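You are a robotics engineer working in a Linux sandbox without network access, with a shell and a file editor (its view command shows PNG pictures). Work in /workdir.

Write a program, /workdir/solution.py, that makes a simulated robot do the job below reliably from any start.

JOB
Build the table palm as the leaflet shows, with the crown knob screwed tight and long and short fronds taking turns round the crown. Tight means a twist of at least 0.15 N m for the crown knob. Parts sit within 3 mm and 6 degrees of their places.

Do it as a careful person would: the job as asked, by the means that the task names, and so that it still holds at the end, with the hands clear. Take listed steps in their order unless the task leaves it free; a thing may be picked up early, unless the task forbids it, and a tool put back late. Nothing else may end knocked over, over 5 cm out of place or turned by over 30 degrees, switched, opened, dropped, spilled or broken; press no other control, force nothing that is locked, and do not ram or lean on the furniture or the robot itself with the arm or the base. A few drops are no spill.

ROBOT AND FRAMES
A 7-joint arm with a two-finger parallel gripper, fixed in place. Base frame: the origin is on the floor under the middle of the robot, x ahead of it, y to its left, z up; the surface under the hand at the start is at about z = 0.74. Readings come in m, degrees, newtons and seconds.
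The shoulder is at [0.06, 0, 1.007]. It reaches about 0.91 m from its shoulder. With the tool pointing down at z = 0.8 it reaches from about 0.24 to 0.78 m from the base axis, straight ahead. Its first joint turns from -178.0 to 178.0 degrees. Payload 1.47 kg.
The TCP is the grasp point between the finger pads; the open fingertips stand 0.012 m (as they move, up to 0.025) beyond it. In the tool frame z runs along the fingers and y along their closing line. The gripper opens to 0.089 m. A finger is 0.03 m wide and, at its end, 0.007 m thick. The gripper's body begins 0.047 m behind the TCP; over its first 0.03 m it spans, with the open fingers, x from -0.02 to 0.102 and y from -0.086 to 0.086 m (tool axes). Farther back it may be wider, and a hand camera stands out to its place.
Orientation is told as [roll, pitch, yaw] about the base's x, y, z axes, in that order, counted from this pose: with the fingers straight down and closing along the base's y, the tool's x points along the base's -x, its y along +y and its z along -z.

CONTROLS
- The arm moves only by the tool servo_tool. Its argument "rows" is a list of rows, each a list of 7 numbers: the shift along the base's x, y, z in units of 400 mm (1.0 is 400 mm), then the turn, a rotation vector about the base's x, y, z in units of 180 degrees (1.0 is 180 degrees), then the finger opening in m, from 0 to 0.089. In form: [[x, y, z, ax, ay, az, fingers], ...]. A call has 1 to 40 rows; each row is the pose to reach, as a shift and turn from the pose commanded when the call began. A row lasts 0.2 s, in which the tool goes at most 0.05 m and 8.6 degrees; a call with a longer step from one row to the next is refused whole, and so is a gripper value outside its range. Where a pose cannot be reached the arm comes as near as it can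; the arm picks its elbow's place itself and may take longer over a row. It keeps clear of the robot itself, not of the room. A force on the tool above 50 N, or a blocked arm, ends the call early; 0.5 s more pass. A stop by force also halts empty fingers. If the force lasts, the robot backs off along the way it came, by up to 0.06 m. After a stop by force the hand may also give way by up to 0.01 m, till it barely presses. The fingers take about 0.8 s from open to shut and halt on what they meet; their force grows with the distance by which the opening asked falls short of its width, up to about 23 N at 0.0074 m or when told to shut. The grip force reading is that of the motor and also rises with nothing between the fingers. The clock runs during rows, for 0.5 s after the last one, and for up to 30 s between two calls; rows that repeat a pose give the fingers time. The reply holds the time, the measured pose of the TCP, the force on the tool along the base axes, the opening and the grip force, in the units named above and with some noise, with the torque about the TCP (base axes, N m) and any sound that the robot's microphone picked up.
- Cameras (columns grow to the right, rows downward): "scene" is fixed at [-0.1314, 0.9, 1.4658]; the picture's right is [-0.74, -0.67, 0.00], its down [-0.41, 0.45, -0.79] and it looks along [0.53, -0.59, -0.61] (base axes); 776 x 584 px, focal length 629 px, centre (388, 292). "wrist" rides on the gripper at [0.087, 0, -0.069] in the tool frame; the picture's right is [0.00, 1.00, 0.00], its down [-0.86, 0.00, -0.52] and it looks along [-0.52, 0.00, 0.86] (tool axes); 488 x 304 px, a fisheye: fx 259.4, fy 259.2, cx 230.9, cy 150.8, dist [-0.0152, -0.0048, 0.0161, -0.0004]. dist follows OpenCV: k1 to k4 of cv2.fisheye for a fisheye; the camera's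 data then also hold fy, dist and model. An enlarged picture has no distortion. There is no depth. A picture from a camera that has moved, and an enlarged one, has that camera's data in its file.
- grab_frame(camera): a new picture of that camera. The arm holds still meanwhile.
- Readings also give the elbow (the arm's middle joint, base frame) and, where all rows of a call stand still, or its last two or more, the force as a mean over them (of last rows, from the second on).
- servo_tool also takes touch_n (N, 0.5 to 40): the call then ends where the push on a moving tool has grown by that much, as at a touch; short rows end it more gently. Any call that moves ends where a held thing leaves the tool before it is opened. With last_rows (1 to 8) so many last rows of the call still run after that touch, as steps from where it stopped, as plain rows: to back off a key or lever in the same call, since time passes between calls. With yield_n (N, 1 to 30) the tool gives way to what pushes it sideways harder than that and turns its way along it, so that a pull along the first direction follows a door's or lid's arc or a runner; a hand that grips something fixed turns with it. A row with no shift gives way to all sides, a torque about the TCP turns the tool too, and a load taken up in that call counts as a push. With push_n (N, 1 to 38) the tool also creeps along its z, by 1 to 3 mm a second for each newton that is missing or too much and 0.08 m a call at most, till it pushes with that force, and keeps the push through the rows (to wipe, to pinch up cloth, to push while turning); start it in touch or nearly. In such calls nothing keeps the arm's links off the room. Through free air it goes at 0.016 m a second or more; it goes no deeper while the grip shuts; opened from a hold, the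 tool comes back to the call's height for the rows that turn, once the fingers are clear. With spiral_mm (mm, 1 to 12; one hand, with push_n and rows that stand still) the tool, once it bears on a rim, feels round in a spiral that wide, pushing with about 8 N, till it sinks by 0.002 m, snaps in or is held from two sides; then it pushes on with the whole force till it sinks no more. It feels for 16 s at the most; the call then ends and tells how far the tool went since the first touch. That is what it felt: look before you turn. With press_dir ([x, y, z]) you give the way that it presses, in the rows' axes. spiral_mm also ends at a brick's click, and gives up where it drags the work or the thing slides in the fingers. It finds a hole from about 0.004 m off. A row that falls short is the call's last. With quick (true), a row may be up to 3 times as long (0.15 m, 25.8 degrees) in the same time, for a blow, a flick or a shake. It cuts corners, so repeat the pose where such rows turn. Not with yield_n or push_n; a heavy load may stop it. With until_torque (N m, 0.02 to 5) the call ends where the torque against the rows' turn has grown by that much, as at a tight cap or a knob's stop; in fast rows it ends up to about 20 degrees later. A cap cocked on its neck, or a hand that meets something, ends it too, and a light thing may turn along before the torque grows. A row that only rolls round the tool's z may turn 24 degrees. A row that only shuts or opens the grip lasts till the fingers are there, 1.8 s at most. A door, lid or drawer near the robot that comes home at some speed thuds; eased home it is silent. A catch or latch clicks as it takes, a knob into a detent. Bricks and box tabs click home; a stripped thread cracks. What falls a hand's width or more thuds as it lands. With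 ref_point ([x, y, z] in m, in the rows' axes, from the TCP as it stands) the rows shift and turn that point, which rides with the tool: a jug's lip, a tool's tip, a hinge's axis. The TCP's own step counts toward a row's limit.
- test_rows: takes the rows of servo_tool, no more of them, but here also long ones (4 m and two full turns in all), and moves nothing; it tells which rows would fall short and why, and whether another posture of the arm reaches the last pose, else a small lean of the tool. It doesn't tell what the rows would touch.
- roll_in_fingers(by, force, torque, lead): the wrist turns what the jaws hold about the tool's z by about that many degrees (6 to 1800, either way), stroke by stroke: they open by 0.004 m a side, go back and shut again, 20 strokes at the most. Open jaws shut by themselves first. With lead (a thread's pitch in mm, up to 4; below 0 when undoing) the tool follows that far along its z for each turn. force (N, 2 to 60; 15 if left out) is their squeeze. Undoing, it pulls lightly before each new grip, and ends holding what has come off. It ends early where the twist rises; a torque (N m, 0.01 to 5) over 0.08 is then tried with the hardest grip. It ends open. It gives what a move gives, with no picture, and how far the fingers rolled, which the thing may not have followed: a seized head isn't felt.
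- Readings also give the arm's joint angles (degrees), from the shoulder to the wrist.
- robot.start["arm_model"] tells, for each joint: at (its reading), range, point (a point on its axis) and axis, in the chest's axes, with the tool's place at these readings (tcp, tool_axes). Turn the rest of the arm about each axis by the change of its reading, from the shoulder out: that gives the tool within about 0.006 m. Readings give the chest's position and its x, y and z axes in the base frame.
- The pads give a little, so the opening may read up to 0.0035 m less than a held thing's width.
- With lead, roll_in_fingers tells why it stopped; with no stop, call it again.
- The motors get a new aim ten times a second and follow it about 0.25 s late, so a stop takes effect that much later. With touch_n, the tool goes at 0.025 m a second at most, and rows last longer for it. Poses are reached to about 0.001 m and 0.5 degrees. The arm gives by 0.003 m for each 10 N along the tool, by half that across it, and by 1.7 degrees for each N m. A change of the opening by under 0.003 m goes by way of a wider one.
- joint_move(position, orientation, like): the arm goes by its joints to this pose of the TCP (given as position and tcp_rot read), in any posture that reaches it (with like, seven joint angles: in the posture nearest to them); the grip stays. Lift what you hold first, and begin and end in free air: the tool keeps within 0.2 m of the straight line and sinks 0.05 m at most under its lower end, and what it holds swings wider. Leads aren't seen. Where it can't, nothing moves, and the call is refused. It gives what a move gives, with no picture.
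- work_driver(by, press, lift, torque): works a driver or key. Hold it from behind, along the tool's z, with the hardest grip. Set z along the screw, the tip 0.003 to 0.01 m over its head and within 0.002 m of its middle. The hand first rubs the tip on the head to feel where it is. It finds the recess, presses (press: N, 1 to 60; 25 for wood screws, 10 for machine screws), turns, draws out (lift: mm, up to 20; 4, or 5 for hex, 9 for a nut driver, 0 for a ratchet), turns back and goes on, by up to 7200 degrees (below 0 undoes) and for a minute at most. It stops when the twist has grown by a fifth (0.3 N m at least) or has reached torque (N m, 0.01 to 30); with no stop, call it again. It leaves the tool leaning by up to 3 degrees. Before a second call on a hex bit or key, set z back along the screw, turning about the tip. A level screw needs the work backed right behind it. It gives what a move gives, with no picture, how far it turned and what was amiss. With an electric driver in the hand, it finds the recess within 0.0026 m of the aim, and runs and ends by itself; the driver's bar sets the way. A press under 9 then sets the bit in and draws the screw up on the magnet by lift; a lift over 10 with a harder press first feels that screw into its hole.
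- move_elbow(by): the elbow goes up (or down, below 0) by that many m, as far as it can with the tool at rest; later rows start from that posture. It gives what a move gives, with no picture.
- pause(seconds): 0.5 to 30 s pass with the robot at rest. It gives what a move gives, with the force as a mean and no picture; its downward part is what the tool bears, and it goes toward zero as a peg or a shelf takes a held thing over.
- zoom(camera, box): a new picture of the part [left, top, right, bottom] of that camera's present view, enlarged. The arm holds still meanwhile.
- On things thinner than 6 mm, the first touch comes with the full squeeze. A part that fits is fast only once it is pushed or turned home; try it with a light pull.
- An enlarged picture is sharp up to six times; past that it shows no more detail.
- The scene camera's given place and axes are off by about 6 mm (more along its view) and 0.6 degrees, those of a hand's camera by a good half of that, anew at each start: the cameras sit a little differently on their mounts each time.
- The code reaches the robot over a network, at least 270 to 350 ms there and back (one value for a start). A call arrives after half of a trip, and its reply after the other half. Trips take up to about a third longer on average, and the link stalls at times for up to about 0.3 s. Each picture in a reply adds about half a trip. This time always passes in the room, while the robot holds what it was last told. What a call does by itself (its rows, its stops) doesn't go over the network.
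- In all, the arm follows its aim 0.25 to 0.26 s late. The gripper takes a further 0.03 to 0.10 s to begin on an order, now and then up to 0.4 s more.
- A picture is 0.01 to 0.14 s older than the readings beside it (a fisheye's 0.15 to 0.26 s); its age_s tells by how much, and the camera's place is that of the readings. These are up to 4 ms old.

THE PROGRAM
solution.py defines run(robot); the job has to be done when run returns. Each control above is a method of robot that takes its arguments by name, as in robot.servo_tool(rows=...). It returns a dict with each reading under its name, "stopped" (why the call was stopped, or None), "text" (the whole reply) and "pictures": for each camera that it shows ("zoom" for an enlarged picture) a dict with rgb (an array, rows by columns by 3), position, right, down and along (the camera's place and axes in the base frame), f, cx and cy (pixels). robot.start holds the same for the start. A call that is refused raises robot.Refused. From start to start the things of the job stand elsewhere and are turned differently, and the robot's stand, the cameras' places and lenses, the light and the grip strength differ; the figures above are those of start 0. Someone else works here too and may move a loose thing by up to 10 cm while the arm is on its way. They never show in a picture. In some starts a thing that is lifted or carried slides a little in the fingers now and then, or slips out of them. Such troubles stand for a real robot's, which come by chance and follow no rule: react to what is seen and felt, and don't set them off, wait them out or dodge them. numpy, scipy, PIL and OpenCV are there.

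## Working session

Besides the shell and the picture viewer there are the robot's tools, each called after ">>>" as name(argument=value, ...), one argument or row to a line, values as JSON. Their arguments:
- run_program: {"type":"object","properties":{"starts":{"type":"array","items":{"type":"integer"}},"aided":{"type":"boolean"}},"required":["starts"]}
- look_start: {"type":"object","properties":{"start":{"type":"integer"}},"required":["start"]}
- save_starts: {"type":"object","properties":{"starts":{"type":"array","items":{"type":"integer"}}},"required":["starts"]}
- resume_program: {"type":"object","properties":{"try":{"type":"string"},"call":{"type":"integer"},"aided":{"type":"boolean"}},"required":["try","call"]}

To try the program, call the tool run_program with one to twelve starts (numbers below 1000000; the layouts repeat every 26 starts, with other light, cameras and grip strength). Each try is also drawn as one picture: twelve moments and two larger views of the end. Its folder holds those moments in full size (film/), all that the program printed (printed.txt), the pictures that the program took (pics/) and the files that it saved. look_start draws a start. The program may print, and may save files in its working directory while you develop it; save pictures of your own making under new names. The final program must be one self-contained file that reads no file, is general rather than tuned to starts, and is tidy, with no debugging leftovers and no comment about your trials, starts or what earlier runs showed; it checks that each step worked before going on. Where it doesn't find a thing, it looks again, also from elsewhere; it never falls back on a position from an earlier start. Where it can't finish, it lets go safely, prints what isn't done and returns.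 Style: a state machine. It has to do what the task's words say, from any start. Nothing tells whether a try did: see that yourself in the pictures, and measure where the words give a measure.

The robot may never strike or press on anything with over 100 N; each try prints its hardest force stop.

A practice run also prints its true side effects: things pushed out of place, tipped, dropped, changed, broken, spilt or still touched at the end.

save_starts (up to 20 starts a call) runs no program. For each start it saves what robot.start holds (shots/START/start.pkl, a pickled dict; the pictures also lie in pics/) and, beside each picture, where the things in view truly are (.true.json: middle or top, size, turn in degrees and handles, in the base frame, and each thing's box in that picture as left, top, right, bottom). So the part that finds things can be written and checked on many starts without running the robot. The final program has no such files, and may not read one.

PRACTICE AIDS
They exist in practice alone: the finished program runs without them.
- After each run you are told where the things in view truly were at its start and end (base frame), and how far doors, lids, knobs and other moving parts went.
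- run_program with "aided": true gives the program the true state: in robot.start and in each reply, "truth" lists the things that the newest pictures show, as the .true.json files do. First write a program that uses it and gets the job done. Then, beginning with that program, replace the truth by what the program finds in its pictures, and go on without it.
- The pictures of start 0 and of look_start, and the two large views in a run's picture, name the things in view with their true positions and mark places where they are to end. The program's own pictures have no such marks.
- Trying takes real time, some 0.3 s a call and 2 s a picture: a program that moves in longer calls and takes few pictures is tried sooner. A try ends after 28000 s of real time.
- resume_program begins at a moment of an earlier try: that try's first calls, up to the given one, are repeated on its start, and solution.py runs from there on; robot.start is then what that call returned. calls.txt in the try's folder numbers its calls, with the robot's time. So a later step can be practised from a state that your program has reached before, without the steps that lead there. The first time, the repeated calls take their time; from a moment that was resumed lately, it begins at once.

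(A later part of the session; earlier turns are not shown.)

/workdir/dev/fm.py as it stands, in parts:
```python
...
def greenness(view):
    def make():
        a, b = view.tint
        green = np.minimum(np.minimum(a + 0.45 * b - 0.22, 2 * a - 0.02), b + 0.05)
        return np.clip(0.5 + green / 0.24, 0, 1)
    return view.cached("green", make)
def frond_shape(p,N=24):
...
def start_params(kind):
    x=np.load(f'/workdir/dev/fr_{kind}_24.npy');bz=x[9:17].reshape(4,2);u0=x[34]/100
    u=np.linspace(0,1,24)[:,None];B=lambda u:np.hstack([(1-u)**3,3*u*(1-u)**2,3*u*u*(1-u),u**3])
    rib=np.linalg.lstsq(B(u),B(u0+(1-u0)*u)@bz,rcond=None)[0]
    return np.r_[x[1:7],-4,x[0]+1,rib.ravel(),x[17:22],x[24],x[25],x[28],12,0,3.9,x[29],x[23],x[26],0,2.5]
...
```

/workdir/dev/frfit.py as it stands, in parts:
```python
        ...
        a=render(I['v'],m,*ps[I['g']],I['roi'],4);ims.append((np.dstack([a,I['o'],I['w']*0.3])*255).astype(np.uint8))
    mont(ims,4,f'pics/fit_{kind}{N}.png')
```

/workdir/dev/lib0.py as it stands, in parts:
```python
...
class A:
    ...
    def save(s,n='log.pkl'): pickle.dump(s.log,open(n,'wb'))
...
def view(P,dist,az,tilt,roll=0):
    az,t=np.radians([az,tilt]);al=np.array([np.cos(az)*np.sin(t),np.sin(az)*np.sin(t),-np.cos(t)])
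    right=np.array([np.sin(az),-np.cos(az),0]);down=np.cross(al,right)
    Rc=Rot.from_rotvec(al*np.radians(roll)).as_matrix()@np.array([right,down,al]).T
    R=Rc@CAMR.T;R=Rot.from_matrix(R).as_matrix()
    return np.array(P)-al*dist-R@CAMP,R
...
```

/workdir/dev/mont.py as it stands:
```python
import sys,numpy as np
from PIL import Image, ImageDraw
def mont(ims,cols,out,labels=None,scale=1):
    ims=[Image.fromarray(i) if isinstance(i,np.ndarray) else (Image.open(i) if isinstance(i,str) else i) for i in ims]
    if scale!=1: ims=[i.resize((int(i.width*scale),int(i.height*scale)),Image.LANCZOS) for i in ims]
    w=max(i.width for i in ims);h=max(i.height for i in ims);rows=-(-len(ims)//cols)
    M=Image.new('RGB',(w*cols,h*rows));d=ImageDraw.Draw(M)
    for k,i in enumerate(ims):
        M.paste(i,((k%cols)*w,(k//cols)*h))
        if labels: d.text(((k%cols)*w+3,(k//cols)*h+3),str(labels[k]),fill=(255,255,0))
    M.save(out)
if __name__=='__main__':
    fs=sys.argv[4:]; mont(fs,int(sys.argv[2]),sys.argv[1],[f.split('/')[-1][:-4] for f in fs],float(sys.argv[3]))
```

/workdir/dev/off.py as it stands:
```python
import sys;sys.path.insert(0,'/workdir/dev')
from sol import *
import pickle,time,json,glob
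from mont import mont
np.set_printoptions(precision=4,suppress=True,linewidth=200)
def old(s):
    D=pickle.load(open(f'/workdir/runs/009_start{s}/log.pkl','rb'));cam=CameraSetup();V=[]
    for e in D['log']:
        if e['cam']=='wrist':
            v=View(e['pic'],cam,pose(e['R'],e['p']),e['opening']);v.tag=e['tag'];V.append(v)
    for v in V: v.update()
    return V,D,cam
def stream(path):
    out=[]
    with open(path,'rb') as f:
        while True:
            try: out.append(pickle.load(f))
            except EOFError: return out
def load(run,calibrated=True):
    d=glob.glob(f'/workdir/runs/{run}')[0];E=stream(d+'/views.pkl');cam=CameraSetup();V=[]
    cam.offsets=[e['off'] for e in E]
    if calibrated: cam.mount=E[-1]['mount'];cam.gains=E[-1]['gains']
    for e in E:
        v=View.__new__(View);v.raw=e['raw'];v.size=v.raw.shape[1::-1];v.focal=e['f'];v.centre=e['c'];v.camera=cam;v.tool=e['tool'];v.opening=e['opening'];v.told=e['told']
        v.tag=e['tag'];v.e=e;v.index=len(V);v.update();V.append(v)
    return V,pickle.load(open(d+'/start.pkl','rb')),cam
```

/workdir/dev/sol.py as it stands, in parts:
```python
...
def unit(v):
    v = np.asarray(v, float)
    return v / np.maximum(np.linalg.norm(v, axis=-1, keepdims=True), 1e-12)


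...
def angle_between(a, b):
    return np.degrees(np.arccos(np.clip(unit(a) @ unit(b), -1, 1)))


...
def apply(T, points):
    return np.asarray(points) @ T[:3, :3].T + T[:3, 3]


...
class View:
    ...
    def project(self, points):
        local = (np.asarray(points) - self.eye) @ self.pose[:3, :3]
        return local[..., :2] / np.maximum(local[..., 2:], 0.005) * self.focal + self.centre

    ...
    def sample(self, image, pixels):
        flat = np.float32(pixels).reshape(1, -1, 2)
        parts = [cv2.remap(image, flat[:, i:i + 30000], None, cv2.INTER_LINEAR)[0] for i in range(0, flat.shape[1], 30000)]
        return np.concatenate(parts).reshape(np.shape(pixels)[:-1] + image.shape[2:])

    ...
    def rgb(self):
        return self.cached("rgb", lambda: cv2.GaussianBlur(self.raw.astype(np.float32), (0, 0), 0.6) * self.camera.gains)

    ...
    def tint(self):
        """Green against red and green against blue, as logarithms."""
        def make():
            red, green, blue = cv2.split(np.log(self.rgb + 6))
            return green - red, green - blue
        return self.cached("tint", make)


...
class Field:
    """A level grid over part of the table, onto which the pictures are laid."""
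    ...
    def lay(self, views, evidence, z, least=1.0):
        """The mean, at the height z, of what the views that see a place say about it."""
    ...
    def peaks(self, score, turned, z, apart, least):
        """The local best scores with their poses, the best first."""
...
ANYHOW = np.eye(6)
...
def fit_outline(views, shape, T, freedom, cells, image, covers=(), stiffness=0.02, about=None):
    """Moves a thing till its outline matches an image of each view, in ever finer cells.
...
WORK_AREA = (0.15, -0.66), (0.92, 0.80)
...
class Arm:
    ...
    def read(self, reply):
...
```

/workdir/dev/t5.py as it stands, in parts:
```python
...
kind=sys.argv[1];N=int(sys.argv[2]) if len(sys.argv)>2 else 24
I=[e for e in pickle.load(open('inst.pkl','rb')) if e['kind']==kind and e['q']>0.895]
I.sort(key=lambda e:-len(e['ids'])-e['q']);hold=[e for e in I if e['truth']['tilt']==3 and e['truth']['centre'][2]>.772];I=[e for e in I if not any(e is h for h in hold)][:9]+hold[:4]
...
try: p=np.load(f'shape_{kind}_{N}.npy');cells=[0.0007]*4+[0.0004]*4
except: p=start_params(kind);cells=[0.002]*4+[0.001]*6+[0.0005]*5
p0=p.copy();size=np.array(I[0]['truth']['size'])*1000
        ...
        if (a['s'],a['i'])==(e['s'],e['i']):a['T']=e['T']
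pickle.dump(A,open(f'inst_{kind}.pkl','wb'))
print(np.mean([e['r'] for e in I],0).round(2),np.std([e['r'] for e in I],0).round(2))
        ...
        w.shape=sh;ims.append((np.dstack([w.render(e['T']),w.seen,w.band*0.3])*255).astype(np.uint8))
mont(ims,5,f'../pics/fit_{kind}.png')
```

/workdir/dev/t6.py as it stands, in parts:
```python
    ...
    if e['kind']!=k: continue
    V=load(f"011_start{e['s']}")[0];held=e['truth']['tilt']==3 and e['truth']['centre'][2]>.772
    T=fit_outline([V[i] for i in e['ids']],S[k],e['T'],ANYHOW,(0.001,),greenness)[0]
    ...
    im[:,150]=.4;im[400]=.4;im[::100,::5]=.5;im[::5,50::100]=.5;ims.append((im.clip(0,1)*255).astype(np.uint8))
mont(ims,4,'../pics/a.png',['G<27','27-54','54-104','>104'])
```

View /workdir/pics/a.png

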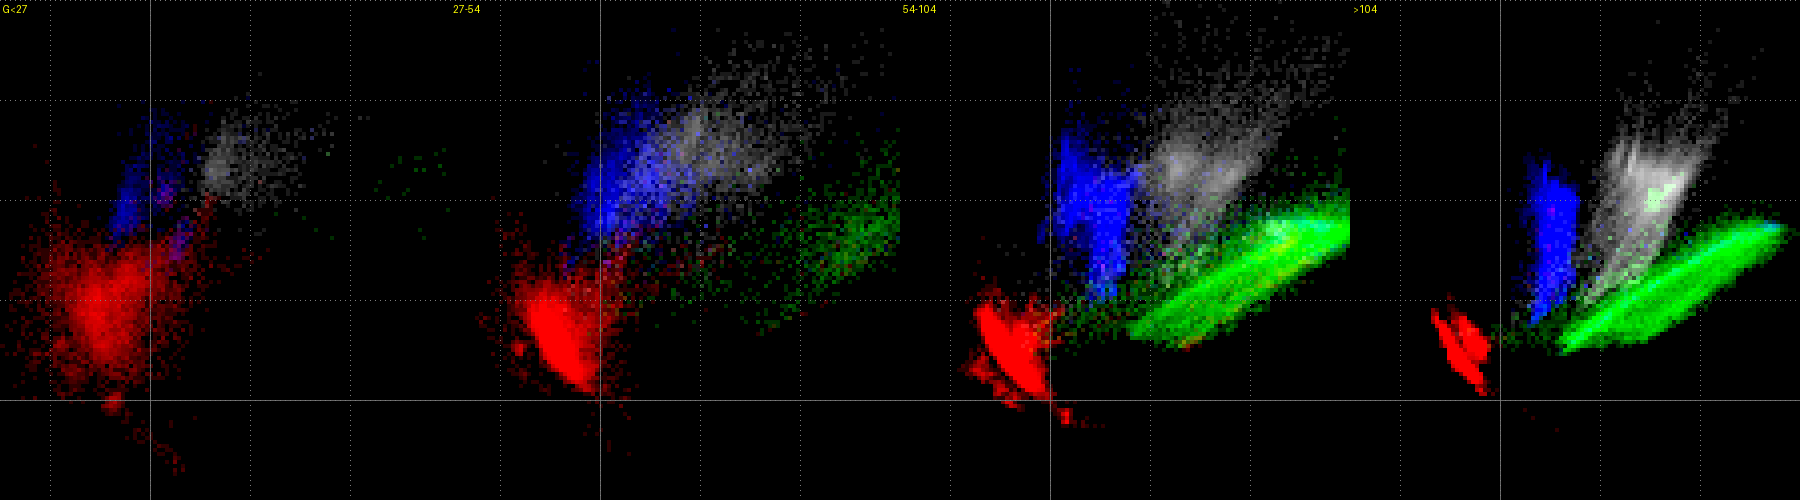

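```bash
cd /workdir/dev; python - <<'E'
s=open('fm.py').read()
s=s.replace("green = np.minimum(np.minimum(a + 0.45 * b - 0.22, 2 * a - 0.02), b + 0.05)","green = np.minimum(np.minimum(0.7 * (a + b - 0.42 - 12 / (view.rgb[..., 1] + 6)), a + 0.2 * b - 0.1), b + 0.05)")
s=s.replace("0.5 + green / 0.24","0.5 + green / 0.2")
open('fm.py','w').write(s)
s=open('t5.py').read()
s=s.replace("except: p=start_params(kind);cells=[0.002]*4+[0.001]*6+[0.0005]*5","except:\n    p=np.load('shape_long_24.npy');p[21:]=np.load('shape_short_24.npy')[21:];p[21]=6;cells=[0.002]*3+[0.001]*8+[0.0005]*4")
s=s.replace("pickle.load(open('inst.pkl','rb')) if","pickle.load(open(f'inst_{kind}.pkl','rb')) if").replace("pickle.dump(A,open(f'inst_{kind}.pkl','wb'))","").replace("fit_{kind}.png","fit_{kind}{N}.png")
open('t5.py','w').write(s)
E
(python t5.py long 25 > l.txt &  python t5.py long 26 > s.txt; wait);(python t5.py long 24 > l4.txt &  python t5.py short 24 > s4.txt; wait); tail -n 4 l.txt s.txt l4.txt s4.txt
```

```text
==> l.txt <==
0.0005 17307 0.37
0.0005 17102 0.19
[35.7, 23.2, 34.4, 29.8, 27.8, 30.3, -3.8, 10.6, 36.6, 30.2, 70.5, 53.5, 109.5, 36.7, 123.8, 13.9, 18.5, -3.1, -7.1, 0.3, -0.1, 7.7, 4.9, 2.4, 15.6, -0.9, 3.5, -1.3, -1.6, -1.5, 1.1, 3.0]
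[ 0.29 -0.12 -0.26 -0.09  0.31  0.4  -0.42 -0.15] [0.17 0.2  0.18 0.27 0.23 0.   0.   0.  ]

==> s.txt <==
0.0005 19337 0.4
0.0005 19262 0.88
[35.7, 22.8, 34.4, 29.5, 28.4, 30.2, -3.6, 10.6, 36.7, 29.8, 72.3, 54.0, 108.5, 36.5, 123.6, 13.9, 18.7, -3.1, -7.1, 0.2, -0.4, 7.6, 5.8, 2.2, 15.7, -0.8, 3.6, -1.1, -1.3, -2.3, 1.0, 3.3]
[ 0.3  -0.12 -0.18 -0.09  0.32  0.52 -0.58 -0.05] [0.18 0.22 0.15 0.26 0.22 0.   0.   0.  ]

==> l4.txt <==
0.0004 23383 0.37
0.0004 23262 0.29
[35.6, 22.8, 35.4, 29.2, 28.6, 30.3, -4.1, 10.2, 38.4, 31.7, 72.4, 52.4, 108.3, 37.0, 123.2, 14.4, 19.3, -2.5, -6.5, -0.0, -0.1, 8.4, 5.3, 2.1, 12.1, 2.0, 3.6, 3.2, -3.9, -2.7, -1.0, 3.9]
[ 0.32 -0.11 -0.18 -0.09  0.29  0.43 -0.48 -0.07] [0.18 0.23 0.14 0.27 0.21 0.   0.   0.  ]

==> s4.txt <==
0.0004 8018 0.09
0.0004 7998 0.08
[26.1, 31.4, 26.0, 39.2, 18.8, 40.6, -3.9, 10.9, 23.8, 40.6, 35.6, 73.5, 75.4, 88.3, 96.9, 73.1, 16.4, -3.0, -6.6, 0.0, -0.2, 5.3, 3.6, 2.2, 16.0, -0.5, 3.4, -0.7, 0.6, 0.2, 0.2, 2.6]
[ 0.07 -0.07  0.05  0.11 -0.03  0.18 -0.12  0.04] [0.27 0.28 0.17 0.27 0.61 0.   0.   0.  ]
```

```bash
cd /workdir/dev; cat > t7.py <<'E'
from fm import *
from scipy.interpolate import CubicSpline
from scipy.signal import find_peaks
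p=np.load('shape_long_25.npy');S=frond_shape(p,25);rows=[]
for e in pickle.load(open('inst_long.pkl','rb')):
    if e['kind']!='long' or e['truth']['tilt'] not in(9,13,2) or e['s']>6: continue
    V=load(f"011_start{e['s']}")[0];vs=[V[i] for i in e['ids']];T=fit_outline(vs,S,e['T'],ANYHOW,(0.002,0.001),greenness)[0]
    for v in vs:
        if angle_between(v.eye-apply(T,S.middle),T[:3,2])>28: continue
        for side in (0,1):
            L=np.array(S.pieces[2+25*side:27+25*side]);tips=L[:,2];base=(L[:,0]+L[:,4])/2;u=np.linspace(-1,25,1041)
            a=np.mean([v.sample(greenness(v),v.project(apply(T,CubicSpline(np.arange(25),tips-unit(tips-base)*d)(u)))) for d in (0.0005,0.0012,0.002)],0)
            rows.append(a)
rows=np.array(rows);m=rows.mean(0);pk=find_peaks(m-ndimage.gaussian_filter1d(m,20),distance=18,prominence=0.02)[0];print(len(pk),u[pk].round(2))
np.save('pk.npy',u[pk]);im=np.repeat(rows,6,0);im=np.dstack([im]*3);im[:,40::40,0]=1;cv2.imwrite('../pics/a.png',im*255)
E
python t7.py
```

```text
24 [-0.05  0.92  1.88  2.88  3.88  4.93  5.98  7.02  8.12  9.23 10.32 11.42 12.55 13.68 14.8  15.95 17.05 18.18 19.28 20.4  21.45 22.42 23.6  24.65][ WARN:0@4.432] global loadsave.cpp:1063 imwrite_ Unsupported depth image for selected encoder is fallbacked to CV_8U.
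```

View /workdir/pics/a.png

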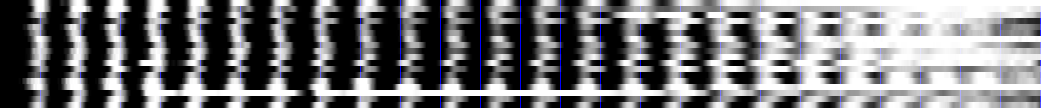

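```bash
cd /workdir/dev; python - <<'E'
from fm import *
p=np.load('shape_long_25.npy');pk=np.load('pk.npy');pk[-2:]=23.4,24.3
B=lambda u:np.hstack([(1-u)**3,3*u*(1-u)**2,3*u*u*(1-u),u**3]);u=np.linspace(0,1,24)[:,None]
p[8:16]=np.linalg.lstsq(B(u),B(pk[:,None]/24)@p[8:16].reshape(4,2),rcond=None)[0].ravel()
p[16:21]=np.polynomial.chebyshev.chebfit(2*u[:,0]-1,np.polynomial.chebyshev.chebval(2*pk/24-1,p[16:21]),4)
np.save('shape_long_24.npy',p)
E
python t5.py long 24 | tail -n 4;python t5.py long 24 | tail -n 3
```

```text
0.0004 12627 0.3
0.0004 12648 0.39
[35.7, 22.9, 34.6, 29.4, 29.3, 30.8, -3.9, 10.5, 36.9, 29.3, 65.9, 54.1, 112.2, 36.4, 123.6, 13.3, 18.4, -3.5, -7.4, 0.1, -0.1, 7.8, 5.7, 2.1, 15.5, -0.6, 3.5, -0.6, -1.0, -2.4, 0.7, 4.0]
[ 0.3  -0.11 -0.18 -0.06  0.21  0.48 -0.18 -0.18] [0.17 0.22 0.15 0.25 0.17 0.   0.   0.  ]
0.0004 12615 0.28
[35.6, 23.1, 34.4, 29.6, 28.2, 30.2, -3.9, 10.3, 36.8, 29.1, 65.5, 54.0, 111.9, 36.8, 123.5, 13.4, 18.4, -3.4, -7.3, 0.1, -0.1, 7.9, 5.8, 2.1, 15.6, -0.6, 3.6, -0.7, -1.0, -2.7, 0.6, 4.4]
[ 0.3  -0.11 -0.2  -0.05  0.22  0.49 -0.21 -0.18] [0.17 0.21 0.15 0.25 0.16 0.   0.   0.  ]
```

```bash
cd /workdir/dev; python -c "
from off import *
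W=[];K=[]
for s in (0,1,2,3,4,5,6,8,9,10,11,12):
    V,st,cam=load(f'011_start{s}');W+=[(s,v) for v in V if 'knob' in v.tag]
    k=[(v.index,t) for v in V for t in (v.e['truth']['things'] if isinstance(v.e['truth'],dict) else v.e['truth']) if 'knob' in t['name']]
    print(s,[i for i,_ in k],{a:b for a,b in k[0][1].items() if a!='box'} if k else '')
    K+=[(s,V[i],t) for i,t in k]
ims=[]
for s,v,t in K[:14]:
    c=v.project(t['centre']);r=0.03*v.focal/np.linalg.norm(v.eye-t['centre']);M=np.float32([[100/r,0,100-c[0]*100/r],[0,100/r,100-c[1]*100/r]]);ims.append(cv2.warpAffine(v.raw,M,(200,200),flags=cv2.INTER_CUBIC))
L=pickle.load(open('../runs/005_start0/log.pkl','rb'));ims+=[cv2.resize(L[i]['pic']['rgb'],(200,200),interpolation=cv2.INTER_AREA) for i in (0,1,2,3,5,6,8)]
mont(ims,7,'../pics/a.png')
"
```

```text
0 [] 
1 [] 
2 [] 
3 [] 
4 [] 
5 [] 
6 [] 
8 [] 
9 [] 
10 [] 
11 [] 
12 [] 
```

View /workdir/pics/a.png

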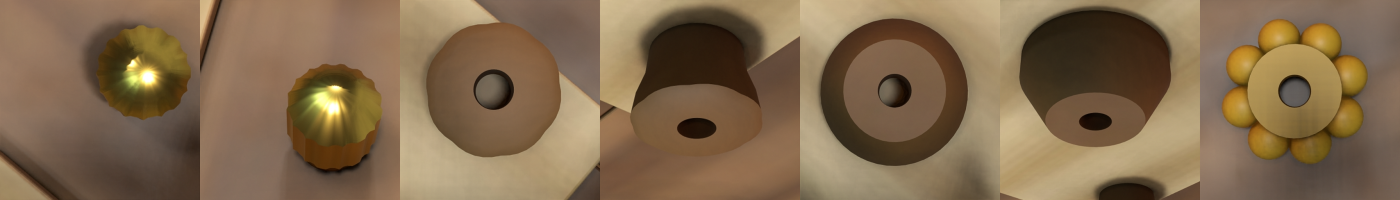

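```bash
cd /workdir/dev; cat > t8.py <<'E'
from fm import *
ims=[]
for s in (0,1,2,3,4,5,6,8,9,10,11,12):
    V,st,cam=load(f'011_start{s}');vs=V[:11];T=st['truth'];T=T['things'] if isinstance(T,dict) else T
    F=Field(*WORK_AREA,0.002)
    def br(v):
        a,b=v.tint;return np.float32((b>0.75)&(a<0.15)&(v.rgb[...,1]>30))
    m=F.lay(vs,br,0.762);sc=cv2.blur(m,(11,11))
    c=[t for t in T if 'coco' in t['name']][0]['centre']
    pk=[(round(q,2),P[:3,3]) for q,P in F.peaks(sc,None,0.762,0.03,0.3) if np.linalg.norm(P[:2,3]-c[:2])>0.035]
    print(s,pk[:4]);p=pk[0][1]
    seen=[v for v in vs if v.sample(v.free,v.project(p[None]))[0]>0.9][:2]
    for v in seen:
        c=v.project(p);r=0.03*v.focal/np.linalg.norm(v.eye-p);M=np.float32([[60/r,0,60-c[0]*60/r],[0,60/r,60-c[1]*60/r]]);w=lambda i:cv2.warpAffine(i,M,(120,120),flags=cv2.INTER_CUBIC)
        ims.append(np.vstack([w(v.rgb),np.dstack([w(v.tint[1]*200)]*3),np.dstack([w(v.tint[0]*200+128)]*3)]).clip(0,255).astype(np.uint8))
mont(ims,12,'../pics/a.png')
E
python t8.py
```

```text
0 [(0.68, array([0.51 , 0.52 , 0.762]))]
1 [(0.66, array([0.382, 0.306, 0.762]))]
2 []Traceback (most recent call last):
  File "/workdir/dev/t8.py", line 11, in <module>
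    print(s,pk[:4]);p=pk[0][1]
                      ~~^^^
IndexError: list index out of range
```

View /workdir/pics/a.png

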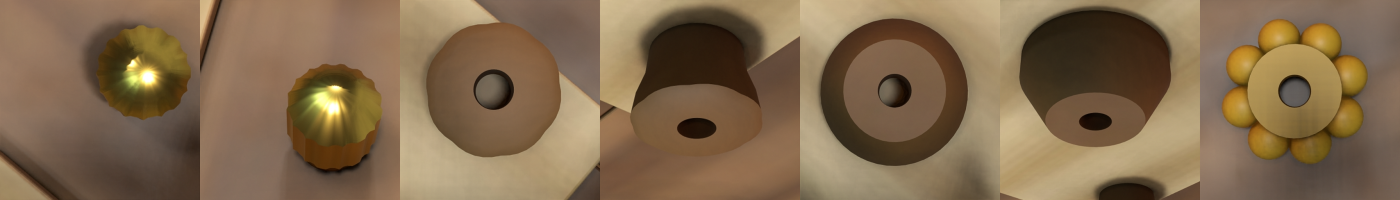

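```bash
cd /workdir/dev; python -c "
from off import *
V,st,cam=load('011_start2');mont([v.raw for v in V[:11]],4,'../pics/a.png',scale=0.75)"
```

```text
(no output)
```

View /workdir/pics/a.png

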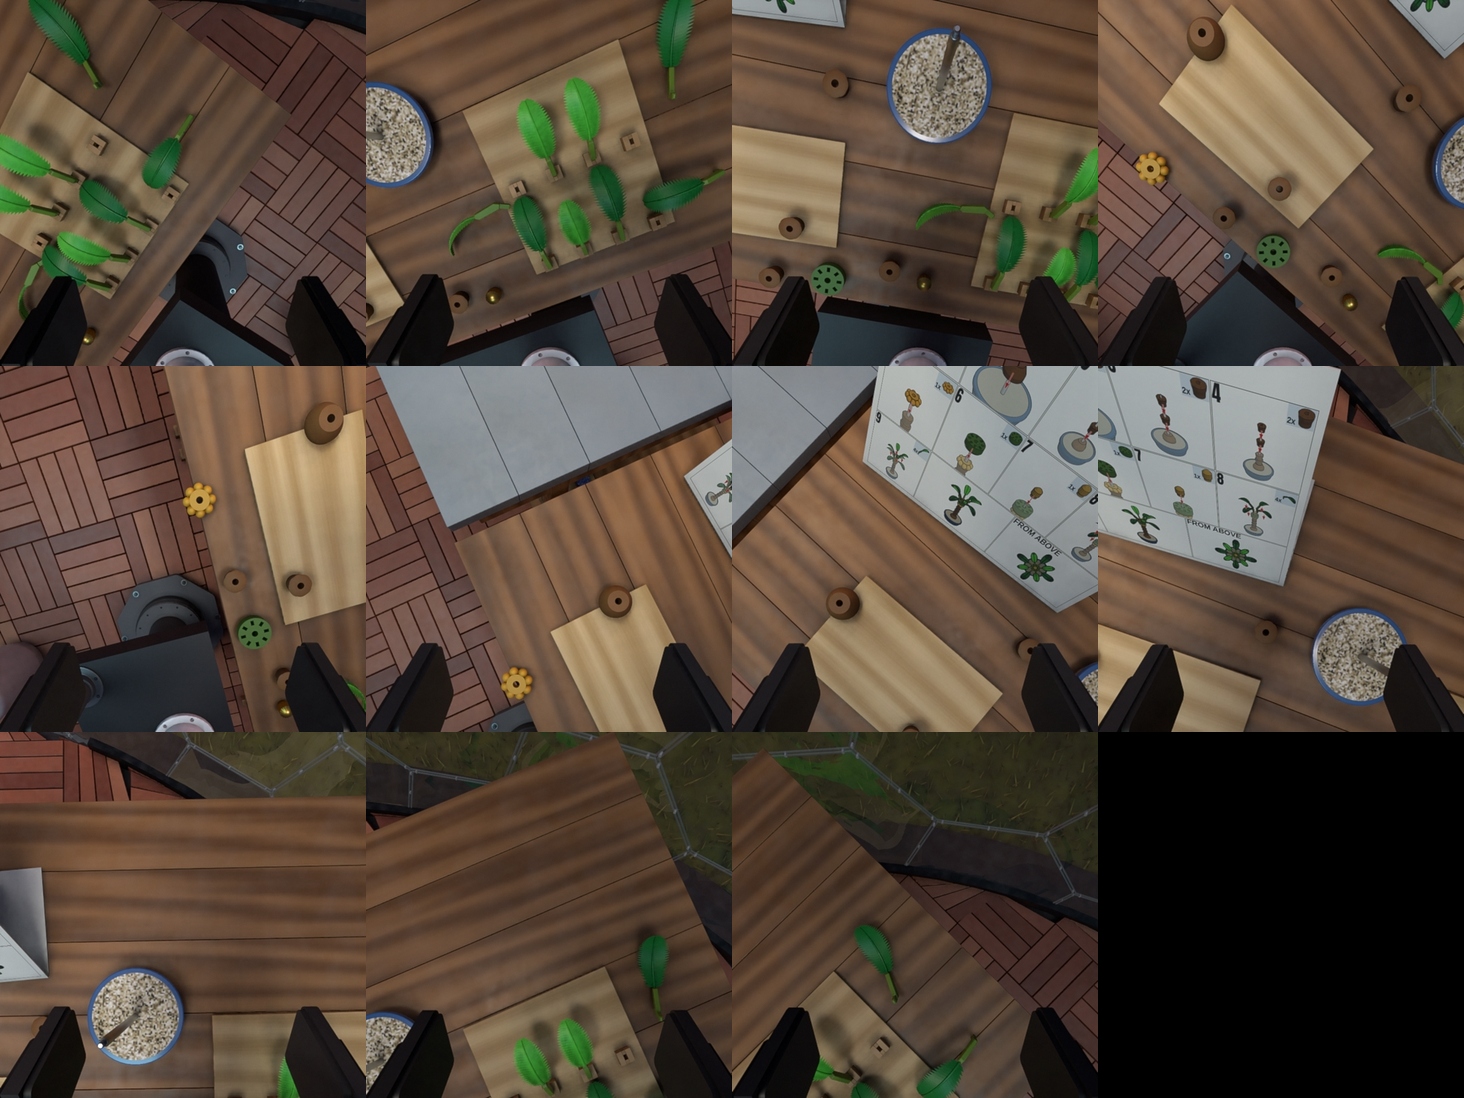

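```bash
cd /workdir/dev; python - <<'E'
s=open('t8.py').read()
s=s.replace("return np.float32((b>0.75)&(a<0.15)&(v.rgb[...,1]>30))","return np.float32(np.clip((b+0.5*a-0.4)/0.3,0,1)*(a<0.1))").replace("0.03,0.3) if","0.03,0.15) if")
open('t8.py','w').write(s)
E
python t8.py
```

```text
0 [(0.79, array([0.512, 0.52 , 0.762])), (0.44, array([ 0.894, -0.404,  0.762])), (0.42, array([ 0.626, -0.592,  0.762])), (0.41, array([ 0.588, -0.626,  0.762]))]
1 [(0.81, array([0.382, 0.306, 0.762])), (0.4, array([ 0.708, -0.66 ,  0.762])), (0.37, array([ 0.854, -0.542,  0.762])), (0.31, array([ 0.92 , -0.468,  0.762]))]
2 [(0.65, array([0.268, 0.028, 0.762])), (0.48, array([0.74 , 0.642, 0.762])), (0.44, array([ 0.738, -0.644,  0.762])), (0.37, array([ 0.63 , -0.638,  0.762]))]
3 [(0.78, array([0.514, 0.258, 0.762])), (0.33, array([ 0.852, -0.52 ,  0.762])), (0.29, array([ 0.752, -0.64 ,  0.762])), (0.29, array([ 0.666, -0.602,  0.762]))]
4 [(0.83, array([0.474, 0.292, 0.762])), (0.43, array([0.716, 0.62 , 0.762])), (0.26, array([ 0.63 , -0.66 ,  0.762])), (0.26, array([ 0.818, -0.578,  0.762]))]
5 [(0.78, array([0.32 , 0.396, 0.762])), (0.39, array([0.706, 0.63 , 0.762])), (0.35, array([ 0.734, -0.64 ,  0.762])), (0.25, array([ 0.816, -0.556,  0.762]))]
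6 [(0.75, array([0.288, 0.382, 0.762])), (0.34, array([ 0.92 , -0.378,  0.762])), (0.3, array([ 0.712, -0.66 ,  0.762])), (0.28, array([ 0.804, -0.576,  0.762]))]
8 [(0.77, array([0.312, 0.392, 0.762])), (0.38, array([ 0.784, -0.576,  0.762])), (0.35, array([ 0.63 , -0.584,  0.762])), (0.34, array([ 0.674, -0.618,  0.762]))]
9 [(0.81, array([0.386, 0.432, 0.762])), (0.41, array([ 0.858, -0.492,  0.762])), (0.36, array([ 0.92 , -0.41 ,  0.762])), (0.31, array([ 0.61 , -0.25 ,  0.762]))]
10 [(0.84, array([0.434, 0.358, 0.762])), (0.36, array([0.766, 0.678, 0.762])), (0.35, array([ 0.836, -0.514,  0.762])), (0.32, array([ 0.646, -0.618,  0.762]))]
11 [(0.77, array([0.376, 0.328, 0.762])), (0.44, array([0.758, 0.64 , 0.762])), (0.18, array([ 0.628, -0.636,  0.762])), (0.15, array([ 0.45 , -0.208,  0.762]))]
12 [(0.77, array([0.56 , 0.39 , 0.762])), (0.43, array([ 0.92 , -0.404,  0.762])), (0.33, array([ 0.648, -0.602,  0.762])), (0.26, array([ 0.61 , -0.634,  0.762]))]
```

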